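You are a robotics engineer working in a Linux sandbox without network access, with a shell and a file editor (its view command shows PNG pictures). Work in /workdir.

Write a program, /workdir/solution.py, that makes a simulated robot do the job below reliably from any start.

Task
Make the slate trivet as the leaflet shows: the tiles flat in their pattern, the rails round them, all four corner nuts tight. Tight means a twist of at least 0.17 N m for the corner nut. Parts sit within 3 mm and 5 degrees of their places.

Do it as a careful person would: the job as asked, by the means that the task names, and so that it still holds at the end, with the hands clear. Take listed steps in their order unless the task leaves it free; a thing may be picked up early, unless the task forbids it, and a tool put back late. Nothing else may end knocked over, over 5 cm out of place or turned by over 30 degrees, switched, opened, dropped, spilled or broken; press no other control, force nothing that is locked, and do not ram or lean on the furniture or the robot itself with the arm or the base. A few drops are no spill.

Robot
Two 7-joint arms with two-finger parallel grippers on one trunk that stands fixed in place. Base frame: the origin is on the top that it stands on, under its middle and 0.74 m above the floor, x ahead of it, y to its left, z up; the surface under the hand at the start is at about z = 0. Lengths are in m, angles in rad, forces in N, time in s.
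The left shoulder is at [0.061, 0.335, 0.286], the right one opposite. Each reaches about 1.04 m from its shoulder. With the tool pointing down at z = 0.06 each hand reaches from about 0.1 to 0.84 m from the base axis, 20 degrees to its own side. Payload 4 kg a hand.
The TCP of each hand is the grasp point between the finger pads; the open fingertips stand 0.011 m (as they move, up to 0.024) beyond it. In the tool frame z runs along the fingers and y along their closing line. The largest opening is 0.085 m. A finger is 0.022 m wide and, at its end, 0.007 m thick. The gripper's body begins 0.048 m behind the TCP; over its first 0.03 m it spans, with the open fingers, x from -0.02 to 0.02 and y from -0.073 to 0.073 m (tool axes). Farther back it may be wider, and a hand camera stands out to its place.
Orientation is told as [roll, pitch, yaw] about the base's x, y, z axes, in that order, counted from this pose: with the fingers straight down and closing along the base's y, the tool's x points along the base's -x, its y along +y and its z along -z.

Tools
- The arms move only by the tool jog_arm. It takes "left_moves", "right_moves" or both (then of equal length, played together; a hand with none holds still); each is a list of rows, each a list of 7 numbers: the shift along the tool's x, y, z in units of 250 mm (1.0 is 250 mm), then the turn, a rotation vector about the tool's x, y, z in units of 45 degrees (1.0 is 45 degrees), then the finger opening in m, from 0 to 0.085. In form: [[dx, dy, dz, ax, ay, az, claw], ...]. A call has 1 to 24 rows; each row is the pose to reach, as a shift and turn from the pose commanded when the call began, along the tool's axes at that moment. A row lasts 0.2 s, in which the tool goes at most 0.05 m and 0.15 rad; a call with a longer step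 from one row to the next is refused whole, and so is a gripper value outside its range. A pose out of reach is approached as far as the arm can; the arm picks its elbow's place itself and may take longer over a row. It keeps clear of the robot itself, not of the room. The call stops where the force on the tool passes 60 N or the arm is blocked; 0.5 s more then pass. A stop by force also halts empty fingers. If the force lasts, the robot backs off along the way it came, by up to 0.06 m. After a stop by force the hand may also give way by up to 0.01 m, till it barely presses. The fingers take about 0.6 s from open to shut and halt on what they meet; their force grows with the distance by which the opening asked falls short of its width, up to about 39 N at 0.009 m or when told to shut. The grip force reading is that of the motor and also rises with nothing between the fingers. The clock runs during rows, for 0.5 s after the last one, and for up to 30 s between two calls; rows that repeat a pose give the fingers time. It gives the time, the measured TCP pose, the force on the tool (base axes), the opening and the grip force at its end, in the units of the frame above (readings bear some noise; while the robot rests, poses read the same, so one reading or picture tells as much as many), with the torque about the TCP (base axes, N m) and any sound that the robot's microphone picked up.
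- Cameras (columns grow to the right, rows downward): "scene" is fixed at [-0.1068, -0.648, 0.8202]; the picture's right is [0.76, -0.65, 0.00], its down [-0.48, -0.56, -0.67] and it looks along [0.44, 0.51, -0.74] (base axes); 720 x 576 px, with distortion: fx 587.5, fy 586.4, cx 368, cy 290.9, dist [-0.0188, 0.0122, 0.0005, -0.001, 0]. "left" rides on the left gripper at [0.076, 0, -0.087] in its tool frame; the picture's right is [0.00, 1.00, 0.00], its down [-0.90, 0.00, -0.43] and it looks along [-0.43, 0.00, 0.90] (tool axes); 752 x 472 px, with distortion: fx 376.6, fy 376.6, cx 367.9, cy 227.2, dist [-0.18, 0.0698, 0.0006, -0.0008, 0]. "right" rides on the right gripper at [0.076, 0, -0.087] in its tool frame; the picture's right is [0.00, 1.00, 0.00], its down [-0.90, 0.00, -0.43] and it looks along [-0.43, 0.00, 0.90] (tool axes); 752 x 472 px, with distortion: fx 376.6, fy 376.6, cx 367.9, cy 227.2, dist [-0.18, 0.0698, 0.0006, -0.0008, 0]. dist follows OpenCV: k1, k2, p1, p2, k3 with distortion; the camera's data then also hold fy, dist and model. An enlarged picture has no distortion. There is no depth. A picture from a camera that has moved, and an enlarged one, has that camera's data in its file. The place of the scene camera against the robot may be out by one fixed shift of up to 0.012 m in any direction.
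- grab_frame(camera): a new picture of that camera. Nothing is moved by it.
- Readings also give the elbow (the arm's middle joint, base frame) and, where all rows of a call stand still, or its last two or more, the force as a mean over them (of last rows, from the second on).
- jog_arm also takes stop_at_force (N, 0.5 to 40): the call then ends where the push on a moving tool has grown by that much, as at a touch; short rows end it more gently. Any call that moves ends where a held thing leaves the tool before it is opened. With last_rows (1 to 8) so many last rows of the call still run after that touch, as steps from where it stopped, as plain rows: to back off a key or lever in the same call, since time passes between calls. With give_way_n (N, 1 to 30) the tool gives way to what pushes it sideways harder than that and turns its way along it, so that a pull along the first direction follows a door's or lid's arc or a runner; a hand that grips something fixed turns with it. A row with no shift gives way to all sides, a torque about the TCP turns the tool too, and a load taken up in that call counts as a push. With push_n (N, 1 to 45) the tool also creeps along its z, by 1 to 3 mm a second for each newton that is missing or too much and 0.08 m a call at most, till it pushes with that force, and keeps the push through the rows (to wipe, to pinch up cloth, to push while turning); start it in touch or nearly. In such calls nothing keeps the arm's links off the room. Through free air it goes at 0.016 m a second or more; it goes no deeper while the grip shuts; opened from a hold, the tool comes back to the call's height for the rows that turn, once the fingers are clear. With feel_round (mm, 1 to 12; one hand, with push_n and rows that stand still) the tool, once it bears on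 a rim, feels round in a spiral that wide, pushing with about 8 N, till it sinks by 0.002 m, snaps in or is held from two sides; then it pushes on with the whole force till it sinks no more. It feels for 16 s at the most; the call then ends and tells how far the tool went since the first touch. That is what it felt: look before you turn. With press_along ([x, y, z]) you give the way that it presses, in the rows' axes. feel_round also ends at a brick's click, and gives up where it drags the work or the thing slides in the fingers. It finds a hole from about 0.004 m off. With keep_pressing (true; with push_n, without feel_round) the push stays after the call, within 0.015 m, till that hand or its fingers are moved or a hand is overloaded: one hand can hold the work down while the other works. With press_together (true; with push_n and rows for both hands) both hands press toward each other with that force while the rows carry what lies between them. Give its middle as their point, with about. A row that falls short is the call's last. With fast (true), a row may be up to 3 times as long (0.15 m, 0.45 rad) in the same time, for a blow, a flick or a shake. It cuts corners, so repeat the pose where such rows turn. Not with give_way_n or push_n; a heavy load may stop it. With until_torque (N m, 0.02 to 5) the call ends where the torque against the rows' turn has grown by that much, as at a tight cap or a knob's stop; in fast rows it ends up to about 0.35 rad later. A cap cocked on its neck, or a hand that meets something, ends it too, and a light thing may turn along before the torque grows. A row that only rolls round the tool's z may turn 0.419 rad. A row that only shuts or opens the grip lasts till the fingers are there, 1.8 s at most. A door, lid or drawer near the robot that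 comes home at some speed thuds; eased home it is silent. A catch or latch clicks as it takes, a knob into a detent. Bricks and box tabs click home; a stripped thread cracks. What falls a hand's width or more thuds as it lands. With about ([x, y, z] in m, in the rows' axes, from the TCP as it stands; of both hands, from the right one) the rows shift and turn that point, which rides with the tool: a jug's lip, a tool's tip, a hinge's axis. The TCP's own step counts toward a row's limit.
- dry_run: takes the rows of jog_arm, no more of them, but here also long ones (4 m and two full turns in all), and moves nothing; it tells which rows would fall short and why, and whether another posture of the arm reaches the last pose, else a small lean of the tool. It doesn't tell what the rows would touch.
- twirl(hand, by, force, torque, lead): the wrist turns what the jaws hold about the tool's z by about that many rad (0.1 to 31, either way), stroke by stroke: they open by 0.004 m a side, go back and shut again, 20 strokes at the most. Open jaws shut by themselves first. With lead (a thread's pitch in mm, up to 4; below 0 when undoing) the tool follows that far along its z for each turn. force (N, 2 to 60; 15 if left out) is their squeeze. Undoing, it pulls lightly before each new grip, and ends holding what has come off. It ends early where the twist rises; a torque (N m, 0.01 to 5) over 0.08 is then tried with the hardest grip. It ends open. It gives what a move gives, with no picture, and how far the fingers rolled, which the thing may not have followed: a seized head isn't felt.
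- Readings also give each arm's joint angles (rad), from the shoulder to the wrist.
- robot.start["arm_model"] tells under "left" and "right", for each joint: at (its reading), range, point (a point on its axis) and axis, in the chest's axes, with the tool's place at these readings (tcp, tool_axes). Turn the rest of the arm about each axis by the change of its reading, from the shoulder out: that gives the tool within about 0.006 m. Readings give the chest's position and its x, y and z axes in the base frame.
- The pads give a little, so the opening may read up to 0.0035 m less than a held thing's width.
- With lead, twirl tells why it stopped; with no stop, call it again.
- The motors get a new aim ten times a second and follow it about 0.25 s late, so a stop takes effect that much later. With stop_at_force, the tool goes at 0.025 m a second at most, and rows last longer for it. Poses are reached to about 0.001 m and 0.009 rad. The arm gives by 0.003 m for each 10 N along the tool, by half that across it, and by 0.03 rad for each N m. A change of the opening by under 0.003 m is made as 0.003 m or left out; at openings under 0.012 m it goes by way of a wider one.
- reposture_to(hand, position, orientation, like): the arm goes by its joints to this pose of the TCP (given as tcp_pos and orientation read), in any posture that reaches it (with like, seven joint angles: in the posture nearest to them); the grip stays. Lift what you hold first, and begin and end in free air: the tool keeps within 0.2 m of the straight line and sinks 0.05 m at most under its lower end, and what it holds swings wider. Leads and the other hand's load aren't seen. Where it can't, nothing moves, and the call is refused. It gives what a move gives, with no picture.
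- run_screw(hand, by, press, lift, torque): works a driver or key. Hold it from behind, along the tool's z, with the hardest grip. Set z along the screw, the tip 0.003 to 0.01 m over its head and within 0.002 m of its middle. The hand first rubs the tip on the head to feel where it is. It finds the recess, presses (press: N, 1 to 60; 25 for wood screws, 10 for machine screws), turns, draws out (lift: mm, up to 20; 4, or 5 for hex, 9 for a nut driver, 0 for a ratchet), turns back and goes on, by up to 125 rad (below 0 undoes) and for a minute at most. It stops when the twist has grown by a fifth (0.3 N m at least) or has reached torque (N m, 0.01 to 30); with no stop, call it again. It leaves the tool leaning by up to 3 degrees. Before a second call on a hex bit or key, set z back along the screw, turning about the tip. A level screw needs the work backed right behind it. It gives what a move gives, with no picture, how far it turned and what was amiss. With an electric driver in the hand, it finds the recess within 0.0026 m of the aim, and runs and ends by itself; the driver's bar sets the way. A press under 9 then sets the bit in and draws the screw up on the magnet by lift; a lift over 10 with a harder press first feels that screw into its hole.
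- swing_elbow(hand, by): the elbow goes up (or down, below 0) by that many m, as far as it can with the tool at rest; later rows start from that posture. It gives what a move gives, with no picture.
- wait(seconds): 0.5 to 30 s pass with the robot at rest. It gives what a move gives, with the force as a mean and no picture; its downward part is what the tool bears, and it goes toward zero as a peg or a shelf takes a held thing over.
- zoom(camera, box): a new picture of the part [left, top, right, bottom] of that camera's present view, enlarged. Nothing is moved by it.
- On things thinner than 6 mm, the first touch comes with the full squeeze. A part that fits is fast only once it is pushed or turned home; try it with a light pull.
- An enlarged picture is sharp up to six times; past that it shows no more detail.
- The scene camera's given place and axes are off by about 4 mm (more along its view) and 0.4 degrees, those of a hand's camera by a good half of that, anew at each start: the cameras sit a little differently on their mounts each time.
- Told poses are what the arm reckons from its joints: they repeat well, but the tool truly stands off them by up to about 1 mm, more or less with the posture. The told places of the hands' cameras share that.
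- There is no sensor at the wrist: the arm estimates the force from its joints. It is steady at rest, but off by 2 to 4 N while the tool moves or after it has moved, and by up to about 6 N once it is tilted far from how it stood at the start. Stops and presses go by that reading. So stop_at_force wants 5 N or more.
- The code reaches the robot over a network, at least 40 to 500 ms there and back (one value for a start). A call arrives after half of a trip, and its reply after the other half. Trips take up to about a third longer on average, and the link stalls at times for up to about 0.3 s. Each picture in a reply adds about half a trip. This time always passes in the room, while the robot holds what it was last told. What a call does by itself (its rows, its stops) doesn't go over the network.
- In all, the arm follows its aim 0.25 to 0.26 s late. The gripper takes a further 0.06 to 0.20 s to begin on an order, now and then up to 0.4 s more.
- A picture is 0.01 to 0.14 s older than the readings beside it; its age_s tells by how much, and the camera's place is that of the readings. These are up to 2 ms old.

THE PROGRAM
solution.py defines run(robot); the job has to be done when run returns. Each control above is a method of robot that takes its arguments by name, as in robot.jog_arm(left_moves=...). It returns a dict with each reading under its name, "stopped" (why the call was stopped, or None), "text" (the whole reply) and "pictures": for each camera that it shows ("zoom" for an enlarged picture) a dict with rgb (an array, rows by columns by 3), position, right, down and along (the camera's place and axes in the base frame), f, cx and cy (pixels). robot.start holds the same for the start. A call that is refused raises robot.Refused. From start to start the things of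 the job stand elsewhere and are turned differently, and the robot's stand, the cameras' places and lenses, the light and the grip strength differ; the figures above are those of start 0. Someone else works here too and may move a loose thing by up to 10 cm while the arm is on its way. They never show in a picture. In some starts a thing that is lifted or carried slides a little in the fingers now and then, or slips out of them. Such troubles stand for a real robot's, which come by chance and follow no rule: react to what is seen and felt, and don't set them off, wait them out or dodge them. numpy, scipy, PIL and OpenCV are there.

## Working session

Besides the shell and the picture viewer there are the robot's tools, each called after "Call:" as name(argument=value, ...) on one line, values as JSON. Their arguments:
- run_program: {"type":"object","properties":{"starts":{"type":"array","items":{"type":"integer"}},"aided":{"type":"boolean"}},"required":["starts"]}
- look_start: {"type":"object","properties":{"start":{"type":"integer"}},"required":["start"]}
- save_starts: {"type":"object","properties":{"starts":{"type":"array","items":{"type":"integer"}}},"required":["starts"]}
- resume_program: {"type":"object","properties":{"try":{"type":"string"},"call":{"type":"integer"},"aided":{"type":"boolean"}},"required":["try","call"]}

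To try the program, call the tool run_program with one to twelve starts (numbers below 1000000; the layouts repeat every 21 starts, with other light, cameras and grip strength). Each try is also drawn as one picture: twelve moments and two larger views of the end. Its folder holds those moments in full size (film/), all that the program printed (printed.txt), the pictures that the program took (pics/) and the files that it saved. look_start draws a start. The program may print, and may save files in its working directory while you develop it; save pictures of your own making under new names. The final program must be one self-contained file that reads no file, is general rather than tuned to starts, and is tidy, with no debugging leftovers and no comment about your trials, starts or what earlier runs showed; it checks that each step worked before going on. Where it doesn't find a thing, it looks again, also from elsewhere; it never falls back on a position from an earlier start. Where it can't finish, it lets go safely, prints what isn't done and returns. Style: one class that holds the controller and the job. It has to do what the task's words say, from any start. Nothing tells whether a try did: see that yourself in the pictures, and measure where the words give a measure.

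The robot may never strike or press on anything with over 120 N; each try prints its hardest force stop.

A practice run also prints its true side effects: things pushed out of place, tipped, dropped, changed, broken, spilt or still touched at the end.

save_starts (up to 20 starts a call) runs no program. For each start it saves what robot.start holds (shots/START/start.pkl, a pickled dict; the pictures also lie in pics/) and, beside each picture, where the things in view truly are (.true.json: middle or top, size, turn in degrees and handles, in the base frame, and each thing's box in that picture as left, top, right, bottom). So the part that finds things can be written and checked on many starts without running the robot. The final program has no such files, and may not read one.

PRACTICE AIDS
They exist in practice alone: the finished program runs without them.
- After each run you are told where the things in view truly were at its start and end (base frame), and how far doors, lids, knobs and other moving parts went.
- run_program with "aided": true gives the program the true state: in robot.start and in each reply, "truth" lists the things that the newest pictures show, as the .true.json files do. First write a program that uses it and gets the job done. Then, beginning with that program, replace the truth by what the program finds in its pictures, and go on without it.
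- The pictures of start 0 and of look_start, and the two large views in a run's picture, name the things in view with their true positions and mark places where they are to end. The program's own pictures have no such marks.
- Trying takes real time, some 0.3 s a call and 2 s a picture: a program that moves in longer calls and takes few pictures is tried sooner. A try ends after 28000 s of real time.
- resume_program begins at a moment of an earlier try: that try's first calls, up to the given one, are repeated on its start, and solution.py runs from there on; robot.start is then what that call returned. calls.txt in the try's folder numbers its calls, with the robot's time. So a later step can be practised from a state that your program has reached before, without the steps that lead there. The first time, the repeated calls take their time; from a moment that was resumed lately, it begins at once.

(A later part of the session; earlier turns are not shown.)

```bash
cd /workdir; cat src/d_arm.py; cat build.sh; cat tmp/devrun.py; cat tmp/mm.sh tmp/md.sh
```

```text
# ---------------------------------------------------------------- the arms
#
# A station tells a tool's pose as its arm sees it: bearing and distance of the wrist from the shoulder, height of
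# the TCP, roll (0 with the camera on the far side), lean outward and lean sideways.

BEARING, REACH, HEIGHT, ROLL, OUTWARD, SIDEWAYS = range(6)
EASY_POSTURE = np.array([0, 0.55, 0, 1.6, 0, np.pi - 2.15, 0])
JOINT_MARGINS = np.array([[0.1, 1.4, 0.1, 0.25, 0.1, 0.1, 0.1], [0.1, 0.65, 0.1, 0.02, 0.1, 0.1, 0.1]])


def tool_pose(readings, hand):
    turn = Rotation.from_euler("xyz", readings[f"{hand}_orientation"]).as_matrix()
    return stacked(turn, np.array(readings[f"{hand}_tcp_pos"], float)) @ TOOL_DOWN


def told_pose(tool):
    """Position and orientation of a tool in the robot's terms."""
    return tool[:3, 3].tolist(), Rotation.from_matrix((tool @ TOOL_DOWN)[:3, :3]).as_euler("xyz").tolist()


def make_arm(hand, start):
    """An arm's joints, its state, and its camera in tool axes."""
    model, chest = start["arm_model"][hand], np.array(start["chest position"], float)
    axes, points, tool = unit(np.array(model["axis"])), np.array(model["point"]), pose(*model["tcp"])
    tool[:3, :3] = Rotation.from_matrix(np.transpose(model["tool_axes"])).as_matrix()
    camera, aim = make_camera(start["pictures"][hand]), tool_pose(start, hand)
    camera.frame = inverse(aim) @ camera.frame
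    block_fingers(camera, np.eye(4), WIDE_OPEN)
    arm = Item(hand=hand, chest=chest, axes=axes, points=points, zero=np.array(model["at"]), tool=tool,
               limits=np.transpose(model["range"]) + JOINT_MARGINS * [[1], [-1]], sign=np.sign(axes[0, 2]),
               shoulder=chest + (*points[0, :2], points[1, 2]), aim=aim, claw=WIDE_OPEN, load=None, mishaps=[],
               camera=camera, mount=np.eye(4), tint=None, pairs=[], offsets=None)
    compare_camera(arm, aim, aim @ camera.frame)
    return arm


def compare_camera(arm, tool, told):
    """Fit how the told poses of a hand's camera and tool differ: by an offset in camera axes and one in base axes."""
    arm.pairs.append(np.c_[told[:3, :3], np.diag([1, 1, 0]), shortfall(tool @ arm.camera.frame, told).reshape(2, 3).T])
    rates, differences = np.hsplit(np.vstack(arm.pairs), [6])
    arm.offsets = np.linalg.solve(rates.T @ rates + 0.03 * np.eye(6), rates.T @ differences)


def camera_and_tool(arm, told):
    """Where a hand's camera and tool are by the camera's told pose, which is steadier than the readings."""
    shift, turn = arm.offsets[3:].T
    frame = stacked(Rotation.from_rotvec(-turn).as_matrix() @ told[:3, :3], told[:3, 3] - shift)
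    return frame @ arm.mount, frame @ inverse(arm.camera.frame @ screw(arm.offsets[:3].T.ravel()))


def kinematics(arm, angles):
    """For stacks of joint angles: a point on each joint's axis, the axes, and the tool's pose."""
    turn, shift, points, axes = np.tile(np.eye(3), (*angles.shape[:-1], 1, 1)), arm.chest, [], []
    for axis, point, by in zip(arm.axes, arm.points, np.moveaxis(angles - arm.zero, -1, 0)[..., None, None]):
        points.append(turn @ point + shift)
        axes.append(turn @ axis)
        cross = np.array([[0, -axis[2], axis[1]], [axis[2], 0, -axis[0]], [-axis[1], axis[0], 0]])
        turn = turn @ (np.eye(3) + np.sin(by) * cross + (1 - np.cos(by)) * (cross @ cross))
        shift = points[-1] - turn @ point
    return np.stack(points, -2), np.stack(axes, -2), stacked(turn, shift) @ arm.tool


def stacked(turns, shifts):
    frames = np.tile(np.eye(4), (*shifts.shape[:-1], 1, 1))
    frames[..., :3, :3], frames[..., :3, 3] = turns, shifts
    return frames


def shortfall(tools, goals):
    """The shifts and (small) turns that are missing from tools to goals."""
    turns = np.cross(tools[..., :3, :3], goals[..., :3, :3], axis=-2).sum(-1) / 2
    return np.concatenate([goals[..., :3, 3] - tools[..., :3, 3], turns], -1)


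def follow(arm, angles, path):
    """The joint angles along a path of tool poses: the arm moves its joints as little as it can."""
    out = []
    for goals in path:
        for _ in range(2):
            points, axes, tools = kinematics(arm, angles)
            rates = np.concatenate([np.cross(axes, tools[..., None, :3, 3] - points), axes], -1)
            pull = np.linalg.solve(rates.swapaxes(-1, -2) @ rates + 1e-5 * np.eye(6), shortfall(tools, goals)[..., None])
            angles = angles + np.clip((rates @ pull)[..., 0], -0.5, 0.5)
        out.append(angles)
    return np.array(out)


def reaches(arm, angles, goals, spare=0.0):
    """Whether these joint angles reach the goals and keep this far within their limits."""
    missed = np.abs(shortfall(kinematics(arm, angles)[2], goals)).max(-1)
    return (missed < 0.003) & ((angles > arm.limits[0] + spare) & (angles < arm.limits[1] - spare)).all(-1)


def about_vertical(angles):
    return Rotation.from_rotvec(np.outer(angles, UP))


def tools_at(arm, stations):
    bearing, reach, height, roll, outward, sideways = stations.reshape(-1, 6).T
    lean = Rotation.from_rotvec(np.c_[sideways, -outward, 0 * roll])
    turns = (about_vertical(bearing) * lean * about_vertical(np.pi + roll)).as_matrix() @ TOOL_DOWN[:3, :3]
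    wrists = arm.shoulder[:2] + reach[:, None] * np.c_[np.cos(bearing), np.sin(bearing)]
    return stacked(turns, np.c_[wrists + HAND_LENGTH * turns[:, :2, 2], height]).reshape(*stations.shape[:-1], 4, 4)


def stations_of(arm, tools):
    flat = tools.reshape(-1, 4, 4)
    wrists = flat[:, :3, 3] - HAND_LENGTH * flat[:, :3, 2] - arm.shoulder
    bearing = np.arctan2(wrists[:, 1], wrists[:, 0])
    local = about_vertical(-bearing).as_matrix() @ flat[:, :3, :3]
    lean = unit(np.cross(DOWN, local[:, :, 2])) * np.arccos(np.clip(-local[:, 2:, 2], -1, 1))
    upright = Rotation.from_rotvec(-lean).as_matrix() @ local
    return np.c_[bearing, np.hypot(*wrists[:, :2].T), flat[:, 2, 3], np.arctan2(upright[:, 1, 0], upright[:, 0, 0]),
                 -lean[:, 1], lean[:, 0]].reshape(*tools.shape[:-2], 6)


def postures(arm, stations):
    """The joint angles with which an arm, its elbow up at first, arrives at these stations."""
    angles = EASY_POSTURE + np.outer(stations[:, BEARING], np.eye(7)[0] * arm.sign)
    steps = np.linspace(stations_of(arm, kinematics(arm, angles)[2]), stations, 8)[[1, 2, 3, 4, 5, 6, 7, 7]]
    return follow(arm, angles, tools_at(arm, steps))[-1]


def leg(arm, start, end):
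    """The stations, a row apart, on the straight way from one station to another."""
    probe = tools_at(arm, np.linspace(start, end, 25))
    steps = shortfall(probe[:-1], probe[1:])
    rows = 24 * max(np.linalg.norm(steps[:, :3], axis=1).max() / ROW_SHIFT,
                    np.linalg.norm(steps[:, 3:], axis=1).max() / ROW_TURN)
    return np.linspace(start, end, int(np.ceil(rows - 0.01)) + 1)[1:]


def way_length(starts, ends):
    """About how many seconds the tool takes between stations."""
    return np.abs((ends - starts) * (2.5, 5, 5, 1.5, 1.5, 1.5)).max(-1)


def beads(a, b, count, radius):
    """Balls (x, y, z, radius) strung from a to b; a and b may be stacks of points."""
    a, b = np.asarray(a, float)[..., None, :], np.asarray(b, float)[..., None, :]
    centres = a + (b - a) * np.linspace(0, 1, count)[:, None]
    return np.concatenate([centres, np.full((*centres.shape[:-1], 1), radius)], -1)


def hand_balls(opening):
    """Balls that cover a gripper and its camera, in tool axes."""
    tip, side = tip_length(opening), opening / 2
    pairs = [(0.006, side + 0.004, tip - 0.005, 0.006), (-0.006, side + 0.004, tip - 0.005, 0.006),
             (0, side + 0.006, tip - 0.022, 0.012), (0, side + 0.016, tip - 0.052, 0.018),
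             (0, 0.044 + 0.25 * side, -0.066, 0.020), (0, 0.02, -0.07, 0.026),
             (0.082, 0.014, -0.098, 0.02), (0.082, 0.036, -0.098, 0.018), (0.055, 0.028, -0.15, 0.024)]
    single = [(0, 0, -0.1, 0.044), (-0.036, 0, -0.1, 0.018)] + [(0, 0, -z, 0.048) for z in (0.14, 0.18, 0.22, 0.26)]
    return np.array(single + [(x, sign * y, z, radius) for x, y, z, radius in pairs for sign in (1, -1)])


def load_balls(name, grip):
    """Balls along the outline of a held part, in tool axes."""
    model = KINDS[name].shape
    ring = np.c_[model.outline, np.full(len(model.outline), model.top / 2)][::1 if KINDS[name].period else 6]
    points = np.vstack([np.linspace(a, b, 1 + int(np.linalg.norm(b - a) / 0.03), endpoint=False)
                        for a, b in zip(ring, np.roll(ring, -1, 0))])
    return np.c_[carry(inverse(grip), points), np.full(len(points), model.top / 2)]


def arm_balls(arm, angles, local):
    """Balls that cover an arm at stacks of joint angles, together with balls given in tool axes."""
    points, _, tools = kinematics(arm, angles)
    centres = local[:, :3] @ tools[..., :3, :3].swapaxes(-1, -2) + tools[..., None, :3, 3]
    hand = np.concatenate([centres, np.broadcast_to(local[:, 3:], (*centres.shape[:-1], 1))], -1)
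    shoulder, elbow, wrist = np.moveaxis(points[..., [1, 3, 5], :], -2, 0)
    return np.concatenate([beads(shoulder, elbow, 8, 0.058)[..., 3:, :], beads(elbow, wrist, 7, 0.054)[..., 1:, :], hand], -2)


def stand_balls(shoulders):
    """Balls that cover the columns of the arms and the mast between them."""
    columns = [beads(shoulder * (1, 1, 0), shoulder, 8, 0.054) for shoulder in shoulders]
    bracket = [beads((0.057, 0.012 * side, 0.09), (-0.11, 0.02 * side, 0.09), 10, 0.018) for side in (1, -1)]
    mast = [beads((0, 0, 0.005), (0, 0, 0.045), 3, 0.051), beads((0.015, 0, 0.12), (-0.17, 0, 0.85), 22, 0.03)]
    return np.vstack(columns + bracket + mast)


def furniture(leaflet, wall, shoulders):
    """The leaflet, the wall, and the room for a shelf along the wall wherever no arm stands close to it."""
    close = [x for x, y, _ in carry(inverse(wall), shoulders) if y > -0.25]
    spans = [(-3, min(close) - 0.55), (max(close) + 0.55, 3)] if close else [(-3, 3)]
    shelves = [prism(rectangle(*span, -SHELF_DEPTH, 0), SHELF_HEIGHT, 3) for span in spans]
    return [placed(LEAFLET, leaflet)] + [placed(solid, wall) for solid in [WALL, *shelves]]


def ball_gaps(balls, others):
    """How far each ball of a stack is from the nearest of the other balls."""
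    nearest = (cdist(balls[..., :3].reshape(-1, 3), others[:, :3]) - others[:, 3]).min(1)
    return nearest.reshape(balls.shape[:-1]) - balls[..., 3]


def lowest(balls):
    return (balls[..., 2] - balls[..., 3]).min(-1)
#!/bin/bash
# usage: build.sh [extra dev file]
cd /workdir
python - "$@" <<'P'
import glob,sys
parts=[open(f).read().rstrip('\n') for f in sorted(glob.glob('src/[a-e]_*.py'))]+[open(f).read().rstrip('\n') for f in sys.argv[1:]]
open('solution.py','w').write('\n\n\n'.join(parts)+'\n')
P
python -c "import ast;ast.parse(open('solution.py').read())" && wc -l solution.py
import pickle, os, json, time, traceback


class Dev(TrivetMaker):
    count = 0
    log = None

    def call(self, control, **arguments):
        self.count += 1
        reply = super().call(control, **arguments)
        slim = {k: v for k, v in reply.items() if k != "pictures"}
        slim["pictures"] = {c: {k: v for k, v in p.items() if k != "rgb"} for c, p in reply.get("pictures", {}).items()}
        with open("replies.pkl", "ab") as f:
            pickle.dump((self.count, control, arguments, slim), f)
        return reply

    def say(self, text):
        super().say(f"[{self.count}] {text}")

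    def checkpoint(self):
        state = {k: v for k, v in vars(self).items() if k not in ("robot", "find_room", "prepare")}
        state["readings"] = {k: v for k, v in self.readings.items() if k not in ("pictures", "truth")}
        os.makedirs("state", exist_ok=True)
        pickle.dump(state, open(f"state/{self.count}.pkl", "wb"))

    def advance(self):
        self.checkpoint()
        return super().advance()


def run(robot):
    if "arm_model" in robot.start and robot.start["clock"] < 0.01:
        return Dev(robot).work()
    job = Dev.__new__(Dev)
    vars(job).update(pickle.load(open(open("/workdir/tmp/resume.txt").read().strip(), "rb")))
    job.robot = robot
    job.readings.update(robot.start)
    job.find_room = job.prepare = lambda: None
    job.work()
cd /workdir
python tmp/mock.py 0 1 2 3 4 5 6 7 8 9 > tmp/m0.txt 2>&1 &
python tmp/mock.py 10 11 12 13 14 15 16 17 18 19 > tmp/m1.txt 2>&1; wait; cat tmp/m0.txt tmp/m1.txt | cut -c1-170 | grep -v "is finished"
cd /workdir
export OMP_NUM_THREADS=1 OPENBLAS_NUM_THREADS=1
A="";B=""
for s in $1; do for n in $2; do A="$A $n.$s"; done; done
echo $A | tr ' ' '\n' | awk 'NR%2' | xargs python tmp/mock.py > tmp/m0.txt 2>&1 &
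echo $A | tr ' ' '\n' | awk 'NR%2==0' | xargs python tmp/mock.py > tmp/m1.txt 2>&1; wait; cat tmp/m0.txt tmp/m1.txt | cut -c1-170 | grep -v "is finished"
```

```bash
cd /workdir; cat tmp/mock.py; cat tmp/rp.py; cat tmp/e_m.py; cat tmp/e_rt.py
```

```text
import sys
exec(open('/workdir/tmp/dev.py').read())
exec(compile(open('/workdir/src/e_job.py').read(),'e_job.py','exec'))
ROOM=pickle.load(open('/workdir/tmp/room.pkl','rb'))
class Fake:
    class Refused(Exception): pass
    def __init__(s,n,seed=0):
        s.n=n;s.start=start(n);s.arms={h:make_arm(h,s.start) for h in HANDS};s.q={h:np.array(s.start[h+'_joint angles']) for h in HANDS}
        s.open={h:.085 for h in HANDS};s.held={h:None for h in HANDS};s.clock=0;s.board,s.leaflet,s.wall=ROOM[n];s.calls=0;s.pics=0;s.repost=0
        s.parts=[Item(name=tkind(t),frame=tpose(t)) for t in truth(n) if 'board' not in t['name']]
        rng=np.random.default_rng(n+1000*seed);hull=Delaunay([p.frame[:2,3] for p in s.parts]);s.job=None;s.minroom=(1,None);s.drags=0
        stand=stand_balls([a.shoulder for a in s.arms.values()])
        if seed:
            small=[p for p in s.parts if 'rail' not in p.name]
            for p,f in zip(small,rng.permutation([p.frame for p in small])): p.frame=f@pose(yaw=rng.uniform(0,6.3))
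        for name in KINDS:
            need=sum(x.name==name for st in leaflet_steps() for x in st)-sum(p.name==name for p in s.parts)
            while need>0:
                f=pose(*rng.uniform((0,-.8),(.9,.8)),0,rng.uniform(0,6))
                if hull.find_simplex(f[:2,3])<0: continue
                o=[body(p.name,p.frame) for p in s.parts]+[placed(prism(BOARD.outline,-1,1),s.board),placed(LEAFLET,s.leaflet),placed(WALL,s.wall)]
                if gaps([body(name,f)],o)[0]>.02 and ball_gaps(np.r_[f[:3,3],.04][None],stand).min()>0: s.parts.append(Item(name=name,frame=f));need-=1
    def T(s,h): return kinematics(s.arms[h],s.q[h])[2]
    def reply(s,stopped=None):
        s.calls+=1;d={'clock':s.clock,'stopped':stopped,'pictures':{}}
        for h in HANDS:
            T=s.T(h);d[h+'_tcp_pos']=T[:3,3];d[h+'_orientation']=Rotation.from_matrix((T@TOOL_DOWN)[:3,:3]).as_euler('xyz');d[h+'_joint angles']=s.q[h];d[h+'_opening']=s.open[h];d[h+'_grip_force']=22 if s.held[h] else 0
        return d
    def watch(s,h):
        j=s.job
        if j is None or j.leaflet is None: return
        a=j.arms[HANDS.index(h)];b=j.other(a)
        r=j.clearance(arm_balls(a,s.q[h],j.cover(a)),arm_balls(b,s.q[b.hand],j.cover(b)))
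        if r<s.minroom[0]: s.minroom=(round(float(r),3),round(s.clock),round(float(j.clearance(arm_balls(a,s.q[h],j.cover(a)))),3))
    def jog_arm(s,left_moves=None,right_moves=None,stop_at_force=None,**k):
        h='left' if left_moves else 'right';rows=np.array(left_moves or right_moves);a=s.arms[h];T0=s.T(h);prev=np.eye(4);stopped=None
        if len(rows)>24: raise s.Refused('too many rows')
        for r in rows:
            F=screw(r[:6]*ROW_UNITS);d=unscrew(inverse(prev)@F);prev=F
            roll=np.abs(d[:5]).max()<1e-5
            if np.linalg.norm(d[:3])>.05 or np.linalg.norm(d[3:])>(.419 if roll else .15) or not 0<=r[6]<=.085: raise s.Refused(f'step {d} {r[6]}')
        for r in rows:
            before=s.T(h);G=T0@screw(r[:6]*ROW_UNITS)
            dt=.2 if not stop_at_force else max(.2,np.linalg.norm(G[:3,3]-before[:3,3])/.025)
            touch=None
            if not s.held[h] and abs(s.open[h]-DRAG_OPENING)<1e-3:
                low=np.vstack([f.corners for f in finger_solids(G,s.open[h])]);low=low[low[:,2]<low[:,2].min()+1e-4].mean(0)
                for p in s.parts:
                    if outside(body(p.name,p.frame),low)<1e-4: touch=p
                if touch and stop_at_force: G=raised(G,touch.frame[2,3]+KINDS[touch.name].shape.top-low[2]);stopped='touch'
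            if s.held[h] and stop_at_force and (G@s.held[h][1])[2,3]<0: G=raised(G,-(G@s.held[h][1])[2,3]);stopped='touch'
            q=follow(a,s.q[h],[G,G])[-1];lim=a.limits-JOINT_MARGINS*[[1],[-1]]
            if (q<lim[0]).any() or (q>lim[1]).any(): print('  LIMIT',h,q)
            s.q[h]=np.clip(q,*lim);s.clock+=dt;T=s.T(h);s.watch(h)
            if touch and not stop_at_force: touch.frame=pose(*(T[:2,3]-before[:2,3]))@touch.frame
            if not s.held[h] and abs(s.open[h]-PUSH_OPENING)<1e-4 and T[2,3]<.052:
                for p in s.parts:
                    if KINDS[p.name] is END_KIND and gaps(finger_solids(T,s.open[h]),[body(p.name,p.frame)])[0]<0:
                        L=inverse(s.board)@p.frame;t=carry(inverse(s.board),T[:3,3]);L[0,3]=t[0]-np.sign(t[0])*(FINGER_HALF+END_HALF_X);L[1,3]=np.clip(t[1],-.0357,.0357);p.frame=s.board@L
            if s.held[h]:
                p,g=s.held[h];p.frame=T@g
                if r[6]>KINDS[p.name].width:
                    s.held[h]=None;on=outside(prism(BOARD.outline,-1,1),carry(inverse(s.board),p.frame[:3,3]))<0
                    z=(s.board[2,3]+(RAIL_HEIGHT if p.name=='nut' else 0)) if on else 0
                    if p.name=='nut' and on: z=max(z,p.z-(getattr(p,'turned',0))/TURN*.001) if hasattr(p,'z') else z+.006;p.z=z;p.turned=0
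                    p.frame=levelled(p.frame,z);s.clock+=.3
                elif p.name=='nut' and hasattr(p,'z'): p.turned+=unscrew(inverse(before)@T)[5]
            elif r[6]==0:
                for p in s.parts:
                    if outside(prism(KINDS[p.name].shape.outline,-.01,.035),carry(inverse(p.frame),carry(T,(0,0,.02))))<0: s.held[h]=(p,inverse(T)@p.frame)
                s.clock+=.5
            s.open[h]=KINDS[s.held[h][0].name].width if s.held[h] else r[6]
            if stopped: s.drags+=1;break
        s.clock+=.5+.35
        return s.reply(stopped)
    def reposture_to(s,hand,position,orientation,like):
        q0=s.q[hand];s.repost+=1
        for q in np.linspace(q0,like,15): s.q[hand]=q;s.watch(hand)
        s.clock+=np.abs(q0-like).max()/.33+1;return s.reply()
    def twirl(s,hand,by,**k):
        T=s.T(hand);p=min((p for p in s.parts if p.name=='nut'),key=lambda p:apart(p,Item(frame=T)));left=(p.z-s.board[2,3]-RAIL_HEIGHT)/.001*TURN;turn=min(by,left)
        p.z-=turn/TURN*.001;p.frame=levelled(p.frame,p.z)
        for x in np.linspace(0,turn,12): s.q[hand]=follow(s.arms[hand],s.q[hand],[T@pose(yaw=x)])[-1];s.watch(hand)
        s.clock+=7+turn;s.open[hand]=.0355;return s.reply('the twist rose to the torque asked for' if left<by else None)
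    def wait(s,seconds): s.clock+=seconds;return s.reply()
class Mock(TrivetMaker):
    verbose=False
    def say(self,t):
        if self.verbose or not(' laid' in str(t) or 'nut tight' in str(t)): super().say(t)
    def find_room(self):
        r=self.robot;r.job=self;self.board,self.leaflet,self.wall=r.board,r.leaflet,r.wall
        self.furniture=furniture(self.leaflet,self.wall,self.shoulders)
        self.table_points+=list(carry(self.board,BOARD.body.corners)[:,:2])
    def look(self,arm):
        self.robot.clock+=.5;self.robot.pics+=1
        v=Item(**{**vars(arm.camera),'frame':self.tool(arm)@arm.camera.frame,'blocked':0*arm.camera.blocked,'trust':1});v.told=v.frame
        block_balls(v,self.balls(self.other(arm)));block_fingers(v,self.tool(arm),self.read(arm,'opening'));return v
    def snap(self,arm): pass
    def find_stray(self,*a): pass
    def locate_board(self,*a,**k): self.board_in_doubt=False
    def check_load(self,*a): pass
    def spot(self,view,part,guesses=()):
        p=min((p for p in self.robot.parts if p.name==part.name),key=lambda p:apart(p,part))
        w=visible_edges(view,KINDS[p.name].shape,p.frame,self.clutter(part))[2]
        if w<.3: print('  poor view',part.name,w)
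        part.frame=nearest_turn(p.name,p.frame,part.frame);part.distance=.15;return apart(p,part)<.005
    def nut_height(self,arm,seat):
        p=min((p for p in self.robot.parts if p.name=='nut'),key=lambda p:apart(p,Item(frame=self.board@seat.frame)))
        return p.frame[:3,3],p.frame[2,3]-self.board[2,3]-RAIL_HEIGHT
    def deliver(self,arm,seats):
        if arm.load.relay: self.say(f'relay {arm.load.name}')
        return super().deliver(arm,seats)
    def pick(self,plan):
        if plan.cost>30: self.say(f'costly pick {plan.part.name} {plan.part.frame[:2,3]} {plan.cost:.0f} {plan.arm.hand} {stations_of(plan.arm,plan.part.frame@plan.grip).round(2)} relay {plan.relay}')
        return super().pick(plan)
    def better_place(self,part,seats):
        s=super().better_place(part,seats);self.say(f'pre-drag {part.name} {part.frame[:2,3]} by {s}');return s
def mock(n,verbose=False,seed=0):
    global hue_fit,find_parts,fit,misses,fit_together
    r=Fake(n,seed)
    def find_parts(view,names,middle,radius,**k):
        out=[]
        for p in r.parts:
            if p.name in names and p.frame[2,3]<.003 and np.abs(p.frame[:2,3]-middle).max()<radius and not any(h and h[0] is p for h in r.held.values()):
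                if visible_edges(view,KINDS[p.name].shape,p.frame,[])[2]>.85 and unit(view.frame[:3,3]-p.frame[:3,3])[2]>.5: out.append(loose_part(p.name,p.frame.copy()))
        return out
    def fit(view,model,frame,*a): return Item(share=1,frame=frame,good=np.zeros(1,bool),edges=np.zeros((1,14)))
    def hue_fit(*a): return 1
    def misses(*a): return np.zeros(3)
    def fit_together(v,m,g,*a): return g,0
    j=Mock(r);j.dice=np.random.default_rng(seed);j.verbose=verbose;t=time.process_time();j.work()
    print(f'== start {n}.{seed}: clock {r.clock:.0f} cpu {time.process_time()-t:.0f} calls {r.calls} pics {r.pics} repost {r.repost} drags {r.drags} minroom {r.minroom}',flush=True)
    return j
if __name__=='__main__':
    v='-v' in sys.argv
    for a in [a for a in sys.argv[1:] if a!='-v']: mock(int(a.split('.')[0]),v,int((a+'.0').split('.')[1]))
exec(open('/workdir/tmp/dev.py').read())
exec(compile(open(SRC+'/e_job.py').read(),'e_job.py','exec'))
def rundir(r): return glob.glob(f'/workdir/runs/{int(r):03d}_*' if str(r).isdigit() else '/workdir/runs/%03d_start%s'%(int(r.split('_')[0]),r.split('_')[1]))[0]
def replies(r):
    out={};last={};f=open(rundir(r)+'/replies.pkl','rb')
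    while True:
        try: c,k,a,d=pickle.load(f);last={**last,**d};out[c]=(k,a,last)
        except EOFError: break
    pics=[p for p in sorted(glob.glob(rundir(r)+'/pics/*.png'),key=lambda p:int(os.path.basename(p).split('_')[0])) if not os.path.basename(p).startswith('000')]
    grabs=[(c,cam) for c in out for cam in out[c][2]['pictures']]
    for (c,cam),p in zip(grabs[::-1],pics[::-1]): out[c][2]['pictures'][cam]['file']=p
    return out
def withpics(d):
    d=dict(d);d['pictures']={c:{**p,'rgb':np.array(Image.open(p['file']).convert('RGB'))} for c,p in d['pictures'].items()};return d
def listing(R,a,b):
    for c in range(a,b+1):
        if c not in R: continue
        k,arg,d=R[c];h=arg.get('hand') or arg.get('camera') or ('left' if 'left_moves' in arg else 'right');h=h if h in HANDS else 'left'
        rows=arg.get(h+'_moves',[]);o={x:y for x,y in arg.items() if 'moves' not in x and x not in('hand','camera','like','position','orientation')}
        print(c,'%.1f'%d['clock'],k[:4],h[0],len(rows),o or '',show(tool_of(d,h)@TOOL_DOWN),'op %.4f gf %.0f'%(d[h+'_opening'],d[h+'_grip_force']),'F',np.round(d[h+'_ft_force'],1),'Tz %.2f'%d[h+'_torque'][2],d['stopped'] or '',[os.path.basename(p.get('file','')) for p in d['pictures'].values()] or '')
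class Dev(TrivetMaker): pass
import __main__
__main__.Dev=Dev
class Replay:
    class Refused(Exception): pass
    class Diverged(BaseException): pass
    def __init__(s,R,count,strict=True): s.R=R;s.count=count;s.strict=strict
    def __getattr__(s,k):
        def f(**a):
            s.count+=1
            if s.count not in s.R or s.R[s.count][0]!=k: raise s.Diverged(s.count)
            return withpics(s.R[s.count][2])
        return f
def state(r,c,cls=None):
    cs=sorted(int(os.path.basename(p)[:-4]) for p in glob.glob(rundir(r)+'/state/*.pkl'));c=max(x for x in cs if x<=c)
    j=(cls or Dev).__new__(cls or Dev);vars(j).update(pickle.load(open(rundir(r)+f'/state/{c}.pkl','rb')));return j
def replay(r,c,R=None,cls=None):
    j=state(r,c,cls);j.robot=Replay(R or replies(r),j.count);return j
def step(j):
    try: j.advance()
    except RuntimeError as e: print('mishap',e)
    except Replay.Diverged as e: print('diverged at',e)
FITS=[]
_fit=fit
def fit(view,model,frame,slack,blockers=()):
    r=_fit(view,model,frame,slack,blockers);FITS.append((view,model,r,frame));return r
if __name__=='__main__' and len(sys.argv)==4 and sys.argv[0].endswith('rp.py'): listing(replies(sys.argv[1]),int(sys.argv[2]),int(sys.argv[3]))
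exec(open('/workdir/tmp/rp.py').read().split("if __name__")[0])
def look(run,c,pick=lambda F:F,k=2):
    R=replies(run);j=replay(run,c-1,R);FITS.clear();print('from',j.count);step(j)
    return j,R
import sys
args=sys.argv[1:];sys.argv=sys.argv[:1]
exec(open('/workdir/tmp/mock.py').read().split("if __name__")[0])
import traceback,collections
_route=Mock.route
def route(self,arm,end,others=None):
    r=_route(self,arm,end,others)
    if r is None:
        local,start,angles=self.cover(arm),self.station(arm),self.read(arm,'joint angles')
        e=postures(arm,end[None])[0];b=arm_balls(arm,e,local)
        print('   no route',arm.hand,'load' if arm.load else '',start.round(2),angles.round(2),'room %.3f'%self.clearance(self.balls(arm)),'\n        ->',end.round(2),e.round(2),'room %.3f'%self.clearance(b),'others' if others is not None else '',[f.name for f in traceback.extract_stack()[-5:-1]])
    return r
Mock.route=route
_watch=Fake.watch
def watch(s,h):
    before=s.minroom;_watch(s,h)
    if s.minroom[0]<min(before[0],-0.012): print('   tight',h,s.minroom,s.job.station(s.job.arms[HANDS.index(h)]).round(2),[f.name for f in traceback.extract_stack()[-9:-3]])
Fake.watch=watch
for a in args: mock(int(a.split('.')[0]),False,int((a+'.0').split('.')[1]))
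```

```bash
cd /workdir; cat tmp/dev.py; python - <<'E'
from PIL import Image
ims=[Image.open(f'runs/026_start39/pics/{n}').convert('RGB') for n in ('520_right.png','525_right.png')]
import glob
ims.append(Image.open(glob.glob('runs/026_start39/pics/504_*.png')[0]).convert('RGB'))
ims.append(Image.open(glob.glob('runs/026_start39/pics/534_*.png')[0]).convert('RGB'))
W=Image.new('RGB',(1504,944))
for i,im in enumerate(ims): W.paste(im,(752*(i%2),472*(i//2)))
W.save('tmp/a.png')
E
```

```text
import sys,pickle,json,time,glob,os
from PIL import Image
SRC=os.environ.get('SRC','/workdir/src')
for f in sorted(glob.glob(SRC+'/[a-d]_*.py')): exec(compile(open(f).read(),f,'exec'))
np.set_printoptions(precision=4,suppress=True,linewidth=200)
_mv=make_view
def make_view(p):
    v=_mv(p);v.rgb=np.asarray(p['rgb'],np.float32);return v
def ld(run,n): return pickle.load(open(f'/workdir/runs/{run}/{n}.pkl','rb'))
def tool_of(d,h):
    T=np.eye(4);T[:3,:3]=Rotation.from_euler('xyz',d[h+'_orientation']).as_matrix();T=T@TOOL_DOWN;T[:3,3]=d[h+'_tcp_pos'];return T
MOUNT0=np.eye(4);MOUNT0[:3,:3]=Rotation.from_matrix(np.array([[0,1,0],[-.9026,0,-.4305],[-.4305,0,.9026]]).T).as_matrix();MOUNT0[:3,3]=[.076,0,-.087]
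def hview(p,mount=MOUNT0,h=None):
    h=h or p.get('hand','left');T=tool_of(p['state'],h);v=make_view(p,T@mount);block_fingers(v,T,p['state'][h+'_opening']);v.tool=T;return v
def draw(view,fits,k=2,crop=None):
    im=view.rgb.copy();im[view.blocked>0]=im[view.blocked>0]*.7+[0,0,70]
    im=cv2.resize(im.clip(0,255).astype(np.uint8),None,fx=k,fy=k,interpolation=cv2.INTER_CUBIC)
    for r in fits:
        if not hasattr(r,'edges'): continue
        for e,g,o in zip(r.edges,r.good,r.outline):
            a,b=(project(view,carry(r.frame,[e[:3]-e[3:6]*e[6]*.6,e[:3]+e[3:6]*e[6]*.6]))+.5)*k-.5
            cv2.line(im,tuple((a*16).round().astype(int)),tuple((b*16).round().astype(int)),((0,255,0) if o else (0,200,255)) if g else (255,0,0),1,cv2.LINE_AA,4)
    if crop is not None: im=im[crop[1]*k:crop[3]*k,crop[0]*k:crop[2]*k]
    return im
def sheet(ims,cols,name='/workdir/tmp/a.png'):
    H=max(i.shape[0] for i in ims);W=max(i.shape[1] for i in ims)
    ims=[np.pad(i,((0,H-i.shape[0]),(0,W-i.shape[1]),(0,0))) for i in ims]
    while len(ims)%cols: ims.append(ims[0]*0)
    Image.fromarray(np.vstack([np.hstack(ims[i:i+cols]) for i in range(0,len(ims),cols)])).save(name)
def show(T): 
    s=unscrew(T);return '[%.1f %.1f %.1f | %.2f %.2f %.2f]'%(*(s[:3]*1000),*np.degrees(Rotation.from_matrix(T[:3,:3]).as_euler('xyz')))
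def tpose(t):
    T=pose(*t['centre'][:2],t['foot_top_z'][0],np.radians(t['yaw']))
    if 'board' in t['name']: return raised(T,BOARD_HEIGHT)
    if 'beige' in t['name']: c=CORNER_MIDDLE-(CORNER_LEG-CORNER_CLIP)/2;return T@pose(c,c)
    return T
def tkind(t):
    w=t['name'].split();return t['name'] if 'rail' in t['name'] else 'nut' if 'nut' in w else w[0]+' '+w[-1]
def start(s): return pickle.load(open(f'/workdir/shots/{s}/start.pkl','rb'))
def truth(s):
    out={}
    for c in ('scene','left','right'):
        j=json.load(open(f'/workdir/shots/{s}/pics/000_{c}.true.json'));j=j if isinstance(j,list) else j['things']
        for t in j: out[(t['name'],*t['centre'])]=t
    return list(out.values())
```

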